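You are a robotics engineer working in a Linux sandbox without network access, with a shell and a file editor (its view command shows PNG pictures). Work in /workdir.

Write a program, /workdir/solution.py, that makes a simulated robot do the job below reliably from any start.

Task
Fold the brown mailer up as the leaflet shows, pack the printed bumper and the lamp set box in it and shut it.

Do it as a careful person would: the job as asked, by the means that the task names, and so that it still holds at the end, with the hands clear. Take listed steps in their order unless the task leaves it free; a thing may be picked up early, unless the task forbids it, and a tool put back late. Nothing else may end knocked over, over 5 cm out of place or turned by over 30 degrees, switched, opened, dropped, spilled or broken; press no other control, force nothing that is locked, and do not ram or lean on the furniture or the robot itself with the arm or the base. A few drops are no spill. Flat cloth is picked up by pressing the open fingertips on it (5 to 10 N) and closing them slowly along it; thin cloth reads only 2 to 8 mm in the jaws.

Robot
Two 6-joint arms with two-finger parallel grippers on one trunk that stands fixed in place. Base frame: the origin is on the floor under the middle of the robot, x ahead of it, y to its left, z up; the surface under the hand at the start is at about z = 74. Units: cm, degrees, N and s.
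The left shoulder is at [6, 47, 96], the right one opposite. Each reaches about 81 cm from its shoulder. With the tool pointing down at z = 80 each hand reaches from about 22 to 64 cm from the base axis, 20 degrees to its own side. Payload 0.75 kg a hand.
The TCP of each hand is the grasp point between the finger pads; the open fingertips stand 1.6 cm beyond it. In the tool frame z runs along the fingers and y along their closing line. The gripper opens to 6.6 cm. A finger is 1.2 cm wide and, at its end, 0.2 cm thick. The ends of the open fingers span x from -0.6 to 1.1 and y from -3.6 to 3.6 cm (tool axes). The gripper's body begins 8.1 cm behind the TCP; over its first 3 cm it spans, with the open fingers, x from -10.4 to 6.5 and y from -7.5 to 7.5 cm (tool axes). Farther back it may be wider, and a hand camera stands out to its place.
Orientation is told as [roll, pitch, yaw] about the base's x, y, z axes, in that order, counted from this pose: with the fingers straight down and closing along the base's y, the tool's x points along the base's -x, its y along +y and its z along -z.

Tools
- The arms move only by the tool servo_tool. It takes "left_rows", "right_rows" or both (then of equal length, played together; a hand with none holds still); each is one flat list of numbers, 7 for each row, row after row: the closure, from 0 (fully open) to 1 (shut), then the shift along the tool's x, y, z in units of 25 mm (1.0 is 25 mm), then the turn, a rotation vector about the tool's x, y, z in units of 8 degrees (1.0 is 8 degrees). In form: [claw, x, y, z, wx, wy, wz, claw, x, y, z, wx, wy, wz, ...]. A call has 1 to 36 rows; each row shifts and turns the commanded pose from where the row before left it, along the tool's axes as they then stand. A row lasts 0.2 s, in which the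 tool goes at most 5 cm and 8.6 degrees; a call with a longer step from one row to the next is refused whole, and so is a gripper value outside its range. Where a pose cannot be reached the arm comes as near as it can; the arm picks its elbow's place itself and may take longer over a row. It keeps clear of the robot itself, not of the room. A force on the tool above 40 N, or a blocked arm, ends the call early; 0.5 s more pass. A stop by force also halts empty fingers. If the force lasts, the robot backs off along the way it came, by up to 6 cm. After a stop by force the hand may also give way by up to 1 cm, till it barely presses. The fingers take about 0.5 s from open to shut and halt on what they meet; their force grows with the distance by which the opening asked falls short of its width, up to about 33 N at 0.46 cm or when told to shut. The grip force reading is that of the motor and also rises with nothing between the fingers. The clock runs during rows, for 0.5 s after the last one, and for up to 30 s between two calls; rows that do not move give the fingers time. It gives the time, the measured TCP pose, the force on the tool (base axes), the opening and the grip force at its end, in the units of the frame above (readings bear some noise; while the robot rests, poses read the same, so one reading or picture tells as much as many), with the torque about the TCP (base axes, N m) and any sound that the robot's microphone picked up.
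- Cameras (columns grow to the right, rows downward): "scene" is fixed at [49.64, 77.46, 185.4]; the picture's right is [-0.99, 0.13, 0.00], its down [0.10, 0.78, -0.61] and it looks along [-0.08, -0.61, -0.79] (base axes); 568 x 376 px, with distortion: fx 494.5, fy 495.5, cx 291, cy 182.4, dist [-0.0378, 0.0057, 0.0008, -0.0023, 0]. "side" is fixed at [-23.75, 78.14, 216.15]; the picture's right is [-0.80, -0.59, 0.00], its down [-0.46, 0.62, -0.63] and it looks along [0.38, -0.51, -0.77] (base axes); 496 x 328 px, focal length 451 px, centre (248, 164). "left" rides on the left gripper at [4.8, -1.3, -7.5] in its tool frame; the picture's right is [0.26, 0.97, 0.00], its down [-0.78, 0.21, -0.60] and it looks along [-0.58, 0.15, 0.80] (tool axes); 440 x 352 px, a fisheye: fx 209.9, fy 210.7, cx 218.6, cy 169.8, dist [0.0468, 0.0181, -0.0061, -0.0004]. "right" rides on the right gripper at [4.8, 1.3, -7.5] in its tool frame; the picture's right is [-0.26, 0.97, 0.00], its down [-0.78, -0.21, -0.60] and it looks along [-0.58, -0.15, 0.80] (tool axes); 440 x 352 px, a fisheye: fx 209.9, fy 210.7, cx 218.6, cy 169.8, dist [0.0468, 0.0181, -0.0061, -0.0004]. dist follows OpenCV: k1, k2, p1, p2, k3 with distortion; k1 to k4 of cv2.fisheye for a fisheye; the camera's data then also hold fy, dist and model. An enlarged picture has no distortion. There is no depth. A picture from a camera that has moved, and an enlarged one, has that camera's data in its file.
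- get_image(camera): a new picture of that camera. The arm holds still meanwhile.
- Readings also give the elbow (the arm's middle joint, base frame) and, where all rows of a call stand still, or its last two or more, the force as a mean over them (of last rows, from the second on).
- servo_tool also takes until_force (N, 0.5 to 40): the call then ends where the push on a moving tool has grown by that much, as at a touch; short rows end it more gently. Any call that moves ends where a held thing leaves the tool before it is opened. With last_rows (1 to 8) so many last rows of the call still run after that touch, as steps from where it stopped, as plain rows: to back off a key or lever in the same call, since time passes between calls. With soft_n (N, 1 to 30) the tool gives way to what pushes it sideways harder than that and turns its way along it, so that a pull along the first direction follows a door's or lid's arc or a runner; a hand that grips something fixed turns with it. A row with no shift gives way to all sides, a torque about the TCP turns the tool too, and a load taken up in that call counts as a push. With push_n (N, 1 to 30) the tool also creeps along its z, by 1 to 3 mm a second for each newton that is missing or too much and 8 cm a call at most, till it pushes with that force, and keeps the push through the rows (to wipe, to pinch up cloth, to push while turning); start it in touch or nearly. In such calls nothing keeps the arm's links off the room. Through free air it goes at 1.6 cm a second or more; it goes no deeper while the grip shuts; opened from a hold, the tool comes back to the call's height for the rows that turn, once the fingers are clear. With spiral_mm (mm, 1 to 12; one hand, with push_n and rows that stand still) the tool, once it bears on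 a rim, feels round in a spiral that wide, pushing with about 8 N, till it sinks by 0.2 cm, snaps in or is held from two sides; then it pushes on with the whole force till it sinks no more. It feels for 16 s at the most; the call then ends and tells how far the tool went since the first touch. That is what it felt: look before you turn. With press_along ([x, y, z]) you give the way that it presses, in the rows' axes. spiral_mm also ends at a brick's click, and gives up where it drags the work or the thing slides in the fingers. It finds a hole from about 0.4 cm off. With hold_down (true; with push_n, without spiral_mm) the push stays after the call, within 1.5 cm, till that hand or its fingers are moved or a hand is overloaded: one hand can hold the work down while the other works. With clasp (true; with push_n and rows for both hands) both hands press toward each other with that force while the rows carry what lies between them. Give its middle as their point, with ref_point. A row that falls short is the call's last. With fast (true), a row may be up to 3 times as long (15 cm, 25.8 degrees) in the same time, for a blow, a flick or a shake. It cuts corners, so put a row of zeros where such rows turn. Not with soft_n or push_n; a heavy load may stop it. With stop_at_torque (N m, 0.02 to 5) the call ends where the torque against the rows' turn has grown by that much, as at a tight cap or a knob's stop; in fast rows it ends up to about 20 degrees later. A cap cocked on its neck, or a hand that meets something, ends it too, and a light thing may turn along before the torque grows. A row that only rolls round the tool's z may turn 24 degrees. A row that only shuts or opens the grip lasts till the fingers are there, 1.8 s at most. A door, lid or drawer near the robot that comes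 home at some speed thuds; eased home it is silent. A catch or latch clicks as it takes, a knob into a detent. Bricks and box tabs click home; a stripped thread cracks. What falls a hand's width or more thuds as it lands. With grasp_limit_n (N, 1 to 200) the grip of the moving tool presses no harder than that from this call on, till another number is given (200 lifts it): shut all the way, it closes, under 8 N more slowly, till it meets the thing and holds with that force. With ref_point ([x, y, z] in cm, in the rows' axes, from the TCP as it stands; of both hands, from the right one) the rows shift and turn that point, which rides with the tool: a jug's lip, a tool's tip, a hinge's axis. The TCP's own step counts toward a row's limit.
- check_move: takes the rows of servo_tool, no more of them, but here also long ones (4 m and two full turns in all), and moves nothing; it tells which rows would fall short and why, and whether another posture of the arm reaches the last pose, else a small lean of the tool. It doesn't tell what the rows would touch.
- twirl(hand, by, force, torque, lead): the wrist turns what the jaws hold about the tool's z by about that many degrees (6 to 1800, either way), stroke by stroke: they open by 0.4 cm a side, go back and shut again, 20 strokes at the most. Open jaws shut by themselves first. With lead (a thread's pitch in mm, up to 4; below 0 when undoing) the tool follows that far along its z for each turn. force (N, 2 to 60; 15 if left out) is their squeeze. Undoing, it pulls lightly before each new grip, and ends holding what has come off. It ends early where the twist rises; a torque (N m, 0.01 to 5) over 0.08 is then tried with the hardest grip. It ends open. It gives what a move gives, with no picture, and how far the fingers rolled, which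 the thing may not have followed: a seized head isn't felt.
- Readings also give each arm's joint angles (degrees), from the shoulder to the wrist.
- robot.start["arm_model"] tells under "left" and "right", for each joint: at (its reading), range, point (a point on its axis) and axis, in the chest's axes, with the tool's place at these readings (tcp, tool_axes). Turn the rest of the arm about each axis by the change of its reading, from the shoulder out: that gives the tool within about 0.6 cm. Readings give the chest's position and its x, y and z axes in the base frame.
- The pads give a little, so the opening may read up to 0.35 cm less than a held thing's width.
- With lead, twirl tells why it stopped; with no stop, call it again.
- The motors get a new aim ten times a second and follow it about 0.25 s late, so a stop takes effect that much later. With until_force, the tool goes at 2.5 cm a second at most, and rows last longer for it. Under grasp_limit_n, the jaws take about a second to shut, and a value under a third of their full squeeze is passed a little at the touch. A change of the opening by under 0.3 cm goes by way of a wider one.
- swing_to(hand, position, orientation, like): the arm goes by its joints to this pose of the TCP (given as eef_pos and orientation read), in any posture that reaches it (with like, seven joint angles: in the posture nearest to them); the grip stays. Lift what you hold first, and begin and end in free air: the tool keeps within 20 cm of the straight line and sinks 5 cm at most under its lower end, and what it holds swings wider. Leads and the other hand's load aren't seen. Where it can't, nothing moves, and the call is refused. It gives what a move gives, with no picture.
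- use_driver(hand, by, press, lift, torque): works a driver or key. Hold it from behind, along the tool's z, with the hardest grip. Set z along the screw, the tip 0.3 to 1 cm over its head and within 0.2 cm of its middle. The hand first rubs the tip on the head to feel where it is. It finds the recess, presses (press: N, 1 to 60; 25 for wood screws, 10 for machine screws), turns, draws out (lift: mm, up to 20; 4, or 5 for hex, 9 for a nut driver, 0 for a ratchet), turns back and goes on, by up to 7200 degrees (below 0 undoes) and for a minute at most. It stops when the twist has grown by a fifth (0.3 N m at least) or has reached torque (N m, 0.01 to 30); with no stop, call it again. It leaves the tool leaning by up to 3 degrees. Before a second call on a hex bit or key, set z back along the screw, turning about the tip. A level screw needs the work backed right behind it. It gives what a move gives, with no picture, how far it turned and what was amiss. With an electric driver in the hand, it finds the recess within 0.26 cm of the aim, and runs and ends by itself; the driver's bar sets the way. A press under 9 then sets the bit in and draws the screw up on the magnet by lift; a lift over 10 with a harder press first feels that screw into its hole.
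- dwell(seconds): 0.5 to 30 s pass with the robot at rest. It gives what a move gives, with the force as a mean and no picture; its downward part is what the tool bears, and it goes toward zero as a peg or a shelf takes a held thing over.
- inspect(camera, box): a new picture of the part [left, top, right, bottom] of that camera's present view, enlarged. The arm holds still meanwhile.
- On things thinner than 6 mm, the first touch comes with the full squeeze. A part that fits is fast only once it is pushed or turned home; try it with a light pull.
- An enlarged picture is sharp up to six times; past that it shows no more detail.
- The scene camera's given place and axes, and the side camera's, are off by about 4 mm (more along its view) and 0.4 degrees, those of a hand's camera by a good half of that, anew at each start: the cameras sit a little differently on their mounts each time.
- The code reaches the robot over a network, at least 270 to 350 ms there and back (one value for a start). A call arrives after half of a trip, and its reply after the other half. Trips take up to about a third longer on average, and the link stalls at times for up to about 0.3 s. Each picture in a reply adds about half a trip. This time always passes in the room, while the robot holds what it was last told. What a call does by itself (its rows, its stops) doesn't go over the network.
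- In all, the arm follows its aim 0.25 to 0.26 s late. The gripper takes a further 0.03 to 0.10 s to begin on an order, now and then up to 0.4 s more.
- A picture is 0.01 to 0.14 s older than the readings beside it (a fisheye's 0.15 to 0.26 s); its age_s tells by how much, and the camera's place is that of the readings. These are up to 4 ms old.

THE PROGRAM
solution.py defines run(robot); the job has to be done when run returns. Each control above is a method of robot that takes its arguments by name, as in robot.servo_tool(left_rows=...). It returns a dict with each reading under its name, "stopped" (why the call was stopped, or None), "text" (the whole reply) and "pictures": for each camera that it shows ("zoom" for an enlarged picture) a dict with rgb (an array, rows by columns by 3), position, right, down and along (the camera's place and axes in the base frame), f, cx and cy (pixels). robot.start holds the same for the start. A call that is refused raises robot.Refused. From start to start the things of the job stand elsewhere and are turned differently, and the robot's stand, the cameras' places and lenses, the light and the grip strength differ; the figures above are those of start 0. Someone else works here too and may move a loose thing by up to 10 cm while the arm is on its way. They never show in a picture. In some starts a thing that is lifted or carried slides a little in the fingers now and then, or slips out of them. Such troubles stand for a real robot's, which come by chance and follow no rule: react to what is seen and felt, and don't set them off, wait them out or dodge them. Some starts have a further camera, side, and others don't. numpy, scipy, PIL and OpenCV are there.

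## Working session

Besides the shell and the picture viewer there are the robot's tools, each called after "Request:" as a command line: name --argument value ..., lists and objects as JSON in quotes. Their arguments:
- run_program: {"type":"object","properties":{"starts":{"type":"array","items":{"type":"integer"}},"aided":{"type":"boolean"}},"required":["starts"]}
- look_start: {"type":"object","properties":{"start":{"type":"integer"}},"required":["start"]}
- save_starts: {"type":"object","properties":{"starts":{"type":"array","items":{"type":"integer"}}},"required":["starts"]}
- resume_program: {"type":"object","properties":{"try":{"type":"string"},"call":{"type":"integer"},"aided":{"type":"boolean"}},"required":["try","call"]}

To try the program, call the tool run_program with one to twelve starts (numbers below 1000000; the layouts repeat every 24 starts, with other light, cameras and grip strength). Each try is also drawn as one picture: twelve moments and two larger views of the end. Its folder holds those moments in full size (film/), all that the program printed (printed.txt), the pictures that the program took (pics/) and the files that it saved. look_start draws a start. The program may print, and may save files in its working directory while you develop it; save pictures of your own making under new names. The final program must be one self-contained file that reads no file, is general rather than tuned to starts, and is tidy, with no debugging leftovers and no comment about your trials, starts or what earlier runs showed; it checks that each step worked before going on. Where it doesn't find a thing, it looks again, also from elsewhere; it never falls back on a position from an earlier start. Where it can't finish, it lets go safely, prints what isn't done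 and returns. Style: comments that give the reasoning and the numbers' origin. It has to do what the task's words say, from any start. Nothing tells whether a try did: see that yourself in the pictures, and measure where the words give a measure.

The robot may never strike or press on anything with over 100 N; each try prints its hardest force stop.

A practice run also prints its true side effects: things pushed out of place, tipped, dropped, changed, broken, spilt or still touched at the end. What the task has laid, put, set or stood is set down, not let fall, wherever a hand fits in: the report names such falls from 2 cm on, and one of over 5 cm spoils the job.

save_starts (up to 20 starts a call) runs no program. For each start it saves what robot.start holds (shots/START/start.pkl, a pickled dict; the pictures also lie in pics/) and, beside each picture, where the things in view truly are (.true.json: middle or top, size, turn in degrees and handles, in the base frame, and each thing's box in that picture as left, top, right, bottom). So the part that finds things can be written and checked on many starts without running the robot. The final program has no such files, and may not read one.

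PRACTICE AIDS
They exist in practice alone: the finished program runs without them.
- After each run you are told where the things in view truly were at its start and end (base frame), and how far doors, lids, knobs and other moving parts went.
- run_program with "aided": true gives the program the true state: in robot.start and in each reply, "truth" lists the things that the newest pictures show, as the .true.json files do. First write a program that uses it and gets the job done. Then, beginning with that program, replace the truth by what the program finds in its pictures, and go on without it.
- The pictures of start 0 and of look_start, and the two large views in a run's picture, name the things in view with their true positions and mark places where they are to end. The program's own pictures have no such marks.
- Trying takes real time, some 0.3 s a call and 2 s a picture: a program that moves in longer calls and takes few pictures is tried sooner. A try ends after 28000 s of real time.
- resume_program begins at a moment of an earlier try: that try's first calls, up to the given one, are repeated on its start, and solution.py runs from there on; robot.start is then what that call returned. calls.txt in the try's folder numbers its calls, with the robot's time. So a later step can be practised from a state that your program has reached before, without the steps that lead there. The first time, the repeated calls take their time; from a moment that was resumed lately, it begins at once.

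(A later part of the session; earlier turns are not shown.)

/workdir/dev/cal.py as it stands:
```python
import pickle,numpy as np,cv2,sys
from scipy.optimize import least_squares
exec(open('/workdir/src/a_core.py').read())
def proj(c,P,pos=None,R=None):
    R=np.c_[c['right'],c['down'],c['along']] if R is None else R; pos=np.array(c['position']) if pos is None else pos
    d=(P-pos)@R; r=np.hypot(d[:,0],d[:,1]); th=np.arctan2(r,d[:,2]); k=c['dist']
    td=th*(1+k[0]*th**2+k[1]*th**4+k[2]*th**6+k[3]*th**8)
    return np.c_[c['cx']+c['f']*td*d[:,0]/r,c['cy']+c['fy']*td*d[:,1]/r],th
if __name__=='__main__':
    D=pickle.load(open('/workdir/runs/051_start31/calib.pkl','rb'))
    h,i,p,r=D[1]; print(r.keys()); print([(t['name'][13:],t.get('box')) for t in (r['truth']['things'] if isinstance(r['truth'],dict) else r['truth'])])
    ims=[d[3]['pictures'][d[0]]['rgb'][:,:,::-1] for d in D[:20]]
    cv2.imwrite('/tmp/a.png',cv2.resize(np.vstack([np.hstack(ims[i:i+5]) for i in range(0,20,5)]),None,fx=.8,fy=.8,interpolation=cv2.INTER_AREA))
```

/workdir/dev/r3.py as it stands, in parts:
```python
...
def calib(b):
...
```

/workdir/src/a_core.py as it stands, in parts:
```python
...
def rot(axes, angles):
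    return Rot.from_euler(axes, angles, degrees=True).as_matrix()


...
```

View /tmp/a.png

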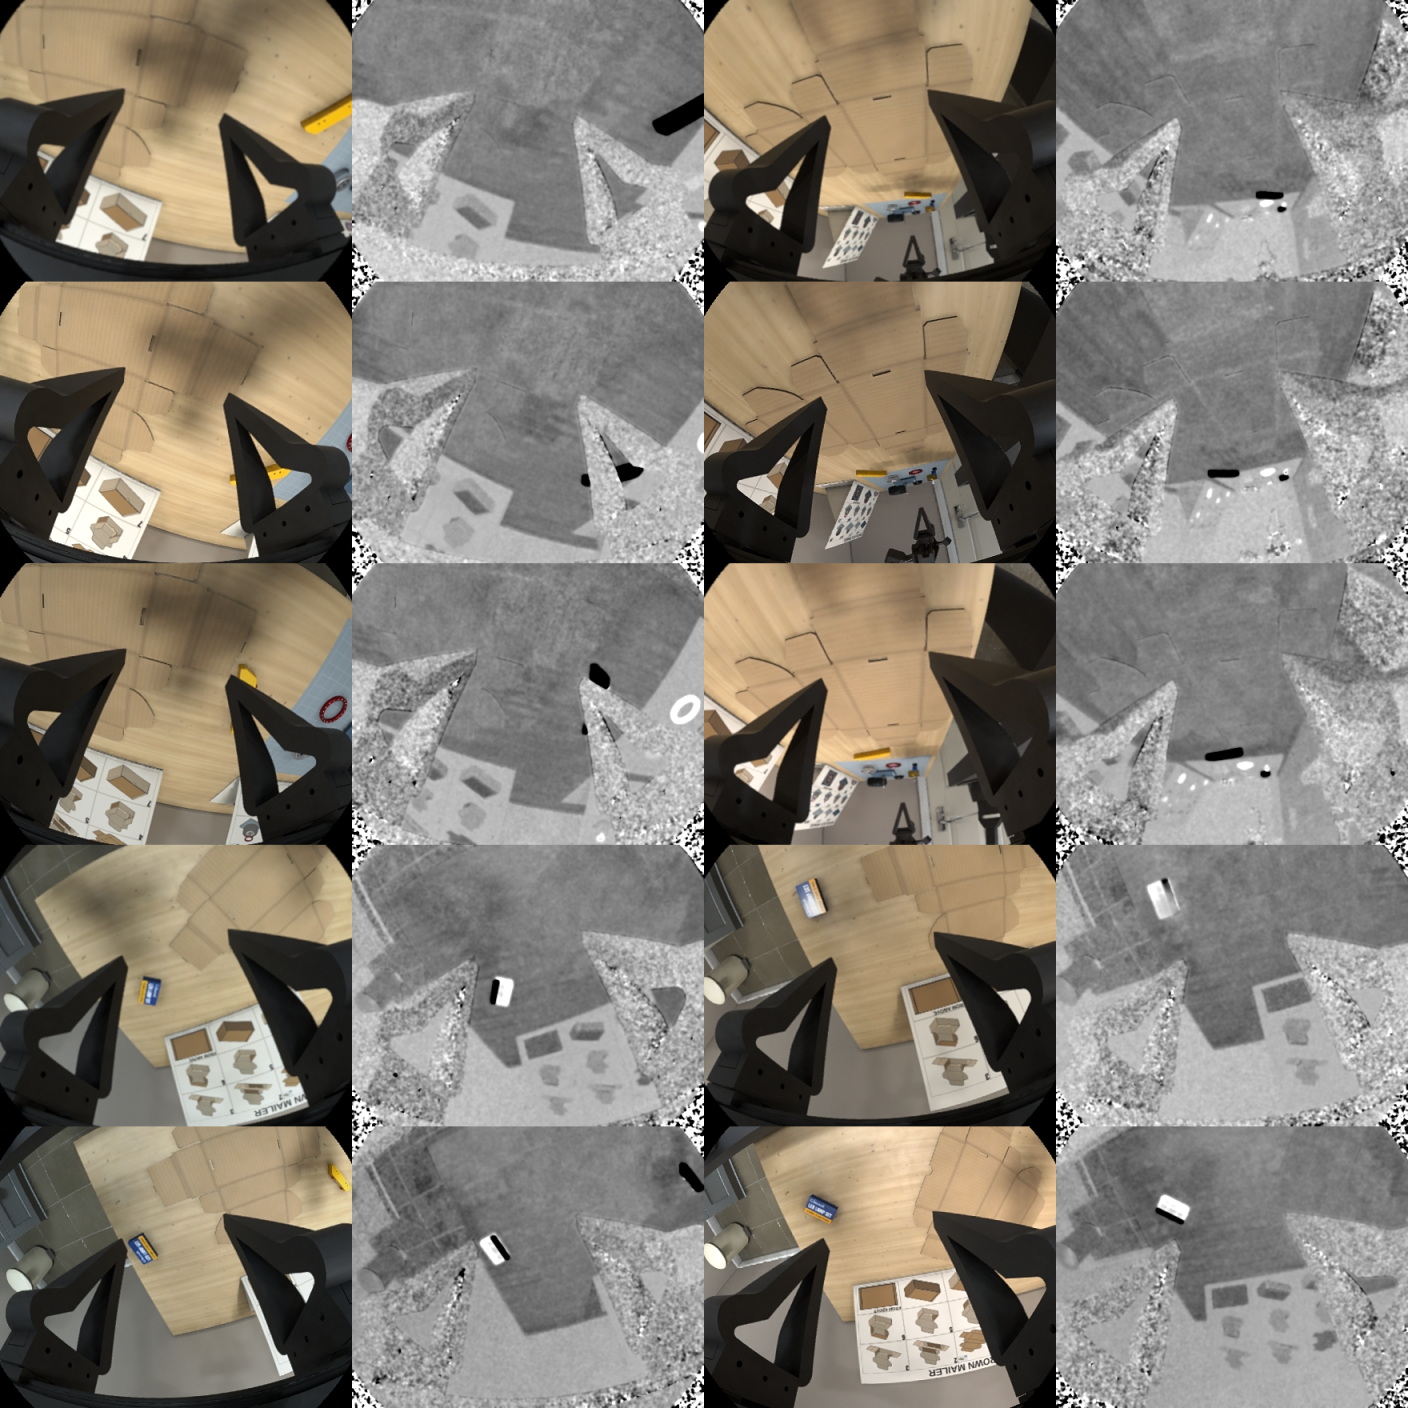

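```bash
cd /workdir && cat > /tmp/t.py <<'EOF'
import sys; sys.path.insert(0,'/workdir/dev')
from cal import *
ims=[]
for s in (6,31,22):
    D=pickle.load(open(f'runs/051_start{s}/calib.pkl','rb'))
    for i in (19,39):
        h,_,p,r=D[i]; c=r['pictures'][h]; t=[t for t in r['truth'] if t['name']=='brown mailer'][0]
        X,Y=np.meshgrid(np.arange(28,-14,-.1),np.arange(23,-23,-.1),indexing='ij')
        W=np.c_[X.ravel(),Y.ravel(),0*X.ravel()+.3]@rot('Z',t['yaw']+90).T+[*t['centre'][:2],74]
        uv,th=proj(c,W); im=cv2.remap(c['rgb'],uv[:,0].reshape(X.shape).astype('f4'),uv[:,1].reshape(X.shape).astype('f4'),cv2.INTER_LINEAR)
        g=np.log(cv2.GaussianBlur(im.astype('f4'),(0,0),1.5)+1); ok=g[...,1]>4.3
        card=ok&(abs(X)<4)&(abs(Y)<19); tab=ok&(abs(Y)>14.5)&(abs(Y)<20)&(abs(X)>6.5)&(abs(X)<12)
        f=np.stack([g[...,1],g[...,0]-g[...,1],g[...,2]-g[...,1]],-1)
        print(s,f[card].mean(0).round(3),f[card].std(0).round(3),f[tab].mean(0).round(3),f[tab].std(0).round(3))
        q=f[...,1]-np.median(f[...,1][card]); L=g[...,1]-cv2.GaussianBlur(g[...,1],(0,0),8)
        if i==19: ims.append(np.hstack([im[...,::-1],cv2.cvtColor(np.clip(150+q*1500,0,255).astype('u1'),8),cv2.cvtColor(np.clip(128+L*1200,0,255).astype('u1'),8)]))
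cv2.imwrite('/tmp/a.png',np.vstack(ims))
EOF
python3 /tmp/t.py
```

```text
6 [ 4.89   0.149 -0.265] [0.192 0.014 0.017] [ 4.945  0.125 -0.259] [0.212 0.019 0.031]
6 [ 4.848  0.182 -0.295] [0.162 0.01  0.014] [ 5.058  0.14  -0.267] [0.118 0.012 0.025]
31 [ 4.83   0.164 -0.279] [0.209 0.018 0.022] [ 4.931  0.137 -0.268] [0.218 0.019 0.028]
31 [ 4.892  0.182 -0.273] [0.135 0.011 0.017] [ 5.078  0.143 -0.25 ] [0.152 0.018 0.029]
22 [ 4.783  0.149 -0.269] [0.214 0.016 0.025] [ 4.899  0.125 -0.265] [0.193 0.014 0.029]
22 [ 4.908  0.197 -0.282] [0.197 0.01  0.016] [ 5.108  0.16  -0.25 ] [0.13  0.01  0.018]
```

View /tmp/a.png

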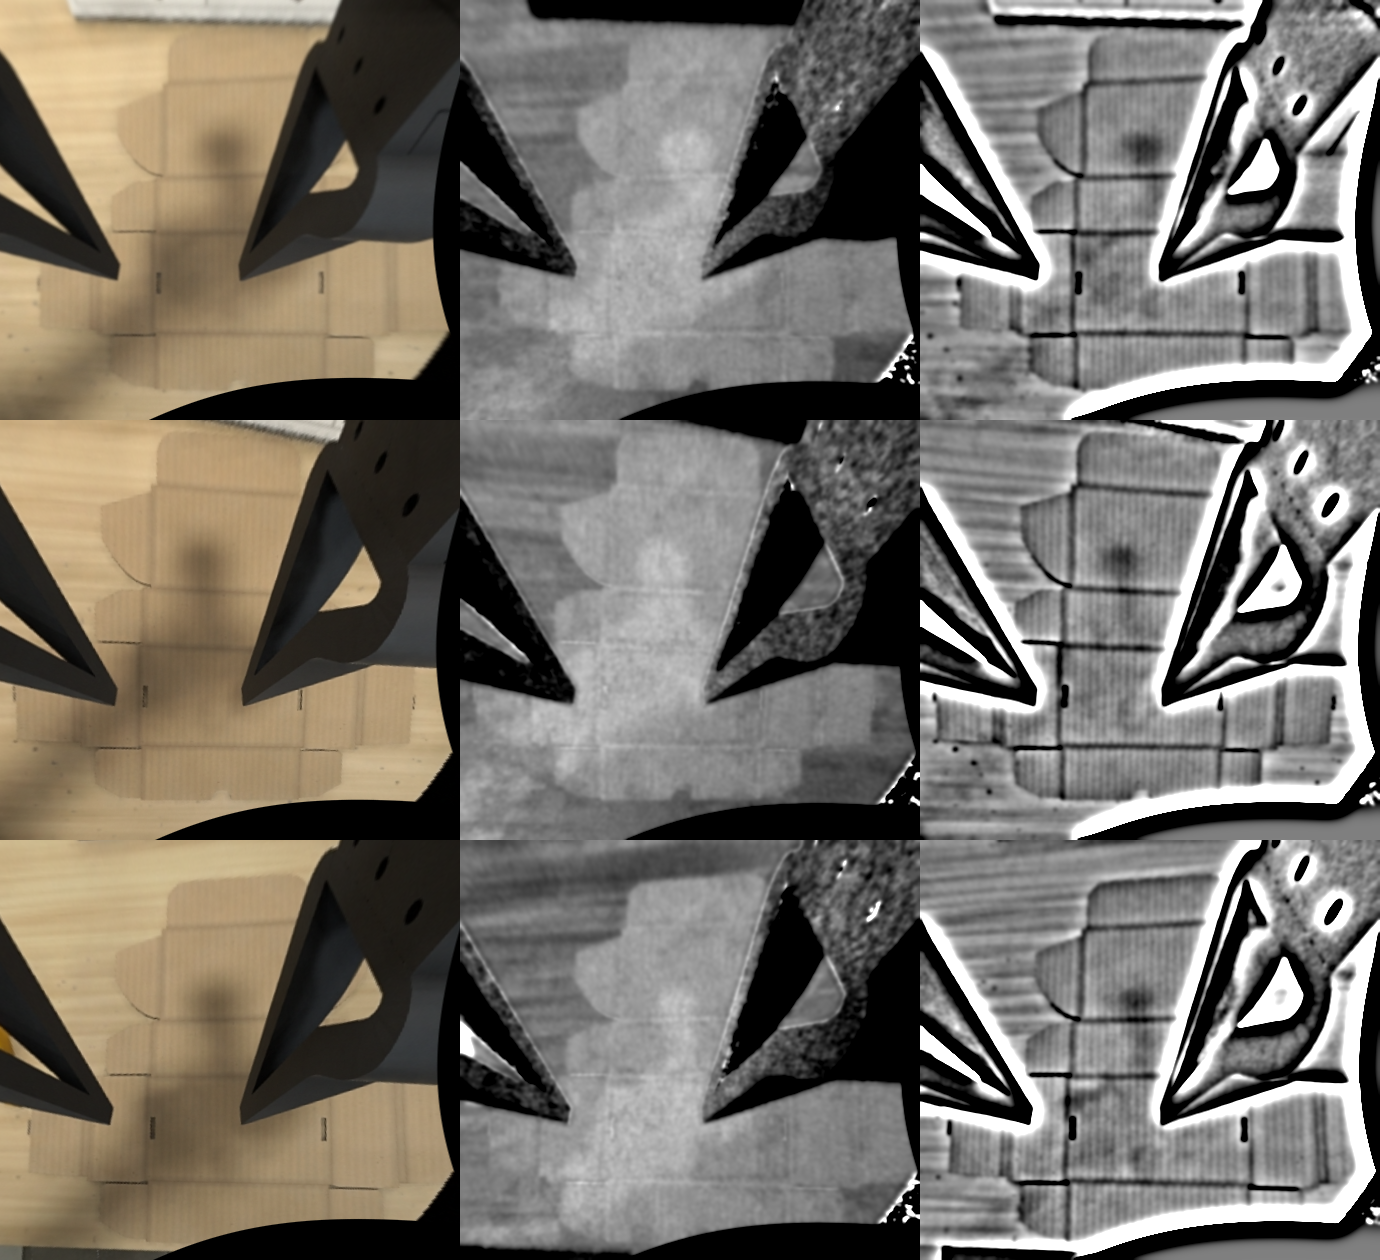

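```bash
cd /workdir && wc -l src/*.py dev/*.py && cat src/a_core.py
```

```text
  162 src/a_core.py
   13 dev/cal.py
  114 dev/devlib.py
   23 dev/e1.py
   17 dev/e2.py
   14 dev/e3.py
   11 dev/f0.py
   33 dev/f1.py
   25 dev/f2.py
   27 dev/f3.py
   12 dev/f4.py
   16 dev/f5.py
   36 dev/f6.py
   44 dev/g.py
   33 dev/h.py
   20 dev/i.py
   33 dev/idk.py
   24 dev/j.py
   18 dev/kin.py
  124 dev/lib.py
   33 dev/mock.py
   14 dev/mont.py
   16 dev/opt.py
   37 dev/p1.py
   40 dev/p2.py
   12 dev/r1.py
    5 dev/r2.py
   19 dev/r3.py
   13 dev/rect.py
   16 dev/top.py
 1004 total
import numpy as np
import cv2
from scipy.spatial.transform import Rotation as Rot

SIDE = {'left': 1, 'right': -1}
OTHER = {'left': 'right', 'right': 'left'}
TABLE = 74.0
OPEN = 6.6
DOWN = np.diag([-1., 1., -1.])
TIP = np.array([0.25, 0., 1.6])
UPPER, FORE, HAND = 30.59, 30.0, 19.97
PLAY = np.array([0.22, 1.15, 0.5, 0.3, 0.35, 0.3])
SAG = np.array([0., -0.2, 0., 0., 0., 0.])


def rot(axes, angles):
    return Rot.from_euler(axes, angles, degrees=True).as_matrix()


def unit(v):
    return np.asarray(v, float) / np.linalg.norm(v)


def angle_of(R):
    return np.degrees(Rot.from_matrix(R).magnitude())


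def polar(r, deg):
    return r * np.cos(np.radians(deg)), r * np.sin(np.radians(deg))


def ik(hand, tip, R):
    s = SIDE[hand]
    w = tip - R @ TIP - HAND * R[:, 2] - [6., 47. * s, 96.]
    azimuth, far = np.arctan2(w[1], w[0]), np.linalg.norm(w)
    d = min(far, UPPER + FORE - 1e-3)
    line = np.arctan2(np.hypot(w[0], w[1]), w[2])
    upper = line - np.arccos((UPPER**2 + d**2 - FORE**2) / (2 * UPPER * d))
    fore = line + np.arccos((FORE**2 + d**2 - UPPER**2) / (2 * FORE * d))
    wrist = Rot.from_matrix(Rot.from_euler('ZY', [azimuth, fore]).as_matrix().T @ R).as_euler('ZYZ', degrees=True)
    shoulder = np.degrees(upper) - 11.31
    return np.array([-s * np.degrees(azimuth), shoulder, np.degrees(fore) - shoulder, -s * wrist[0], wrist[1], -s * wrist[2]]), far


def fk(hand, q):
    s = SIDE[hand]
    azimuth, upper, fore = np.radians([-s * q[0], q[1] + 11.31, q[1] + q[2]])
    out = UPPER * np.sin(upper) + FORE * np.sin(fore)
    wrist = np.array([6 + out * np.cos(azimuth), 47 * s + out * np.sin(azimuth), 96 + UPPER * np.cos(upper) + FORE * np.cos(fore)])
    R = Rot.from_euler('ZY', [azimuth, fore]).as_matrix() @ rot('ZYZ', [-s * q[3], q[4], -s * q[5]])
    return wrist + HAND * R[:, 2] + R @ TIP, R


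def attitude(hand, heading, back, out, roll):
    s = SIDE[hand]
    return rot('ZYX', [heading, back, -s * out]) @ rot('Z', s * roll) @ DOWN


def P(x, y, z, back=0., out=0., roll=0., gap=OPEN, jaw=0):
    """Way point in the mailer's frame, written for the left hand (the right one mirrors y)."""
    return np.array([x, y, z, back, out, roll, gap, jaw], float)


class Arms:
    def __init__(self, robot):
        self.robot, self.reply = robot, robot.start
        self.origin, self.heading = np.array([35., 0., TABLE]), 0.
        self.goal, self.sent, self.slack, self.trim = {}, {}, {}, {}
        for hand in SIDE:
            self.goal[hand] = np.r_[np.zeros(7), self.reply[hand + '_width']]
            self.trim[hand] = np.zeros(3)
            self.restart(hand)

    def call(self, name, **args):
        self.reply = getattr(self.robot, name)(**args)
        return self.reply

    def read(self, hand):
        R = rot('xyz', self.reply[hand + '_orientation']) @ DOWN
        return np.array(self.reply[hand + '_eef_pos']) + R @ TIP, R

    def restart(self, hand):
        tip, R = self.sent[hand] = self.read(hand)
        s, g = SIDE[hand], self.goal[hand]
        back, out, roll = Rot.from_matrix(rot('Z', -g[3]) @ R @ DOWN).as_euler('YXZ', degrees=True)
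        self.goal[hand] = np.r_[tip, g[3], back, -s * out, (s * roll - g[6] + 180) % 360 - 180 + g[6], g[7]]
        self.slack[hand] = np.zeros(6)

    def world(self, p):
        return self.origin + rot('Z', self.heading) @ np.asarray(p, float)

    def local(self, p):
        return rot('Z', -self.heading) @ (np.asarray(p, float) - self.origin)

    def resolve(self, hand, p):
        s = SIDE[hand]
        R = attitude(hand, self.heading, *p[3:6])
        tip = self.world([p[0], s * p[1], p[2]]) - s * p[7] * p[6] / 2 * R[:, 1]
        return np.r_[tip, self.heading, p[3:7]]

    def pose(self, hand, g):
        return g[:3], attitude(hand, *g[3:7])

    def move(self, paths, speed=12., turn=40., **options):
        legs = max(len(p) for p in paths.values())
        steps = {h: [] for h in paths}
        at = {h: self.goal[h] for h in paths}
        for i in range(legs):
            to = {h: self.resolve(h, p[min(i, len(p) - 1)]) for h, p in paths.items()}
            n = int(np.ceil(max(max(np.linalg.norm((to[h] - at[h])[:3]) / speed, np.linalg.norm((to[h] - at[h])[3:7]) / turn,
                                    abs(to[h][7] - at[h][7]) / 10, 0.2) for h in paths) / 0.2 - 1e-6))
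            for h in paths:
                steps[h] += [at[h] + (to[h] - at[h]) * (j + 1) / n for j in range(n)]
            at = to
        return self.follow(steps, **options)

    def follow(self, steps, **options):
        rows = {h: [] for h in steps}
        joints = {h: ik(h, *self.pose(h, self.goal[h]))[0] for h in steps}
        for i in range(len(next(iter(steps.values())))):
            aim = {}
            for h in steps:
                tip, R = self.pose(h, steps[h][i])
                q = ik(h, tip + self.trim[h], R)[0]
                q0 = ik(h, tip, R)[0]
                self.slack[h] = np.clip(self.slack[h] + (q0 - joints[h]) / 0.08, -1, 1)
                joints[h], aim[h] = q0, fk(h, q + self.slack[h] * PLAY + SAG)
            n = int(np.ceil(max(max(np.linalg.norm(aim[h][0] - self.sent[h][0]) / 4.6, angle_of(self.sent[h][1].T @ aim[h][1]) / 8.4, 1) for h in steps)))
            for h in steps:
                (p0, R0), (p1, R1) = self.sent[h], aim[h]
                twist = Rot.from_matrix(R0.T @ R1).as_rotvec() / n
                for j in range(1, n + 1):
                    p, R = self.sent[h]
                    pn, Rn = p0 + (p1 - p0) * j / n, R0 @ Rot.from_rotvec(twist * j).as_matrix()
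                    shift = R.T @ (pn - Rn @ TIP - p + R @ TIP)
                    rows[h].append([float(np.clip(1 - steps[h][i][7] / OPEN, 0, 1)), *(shift / 2.5), *(np.degrees(twist) / 8)])
                    self.sent[h] = pn, Rn
                self.goal[h] = steps[h][i]
        for i in range(0, len(next(iter(rows.values()))), 36):
            reply = self.call('servo_tool', **{h + '_rows': [float(v) for row in rows[h][i:i + 36] for v in row] for h in rows}, **options)
            if reply['stopped'] or 'short' in reply['text']:
                for h in SIDE:
                    self.restart(h)
                return False
        return True

    def press(self, hand, newton, rows=8):
        along = self.sent[hand][1].T @ [0., 0., -1.]
        claw = float(np.clip(1 - self.goal[hand][7] / OPEN, 0, 1))
        reply = self.call('servo_tool', **{hand + '_rows': [claw, 0, 0, 0, 0, 0, 0] * rows}, push_n=newton,
                          press_along=[float(v) for v in along], hold_down=True)
        return not reply['stopped']

    def wait(self, seconds):
        self.call('dwell', seconds=seconds)

    def settle(self, hand):
        """In free air: take the gap between reading and goal as an error in the command last sent."""
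        tip, R = self.read(hand)
        goal_tip, goal_R = self.pose(hand, self.goal[hand])
        p, Rs = self.sent[hand]
        self.sent[hand] = p + tip - goal_tip, R @ goal_R.T @ Rs
```

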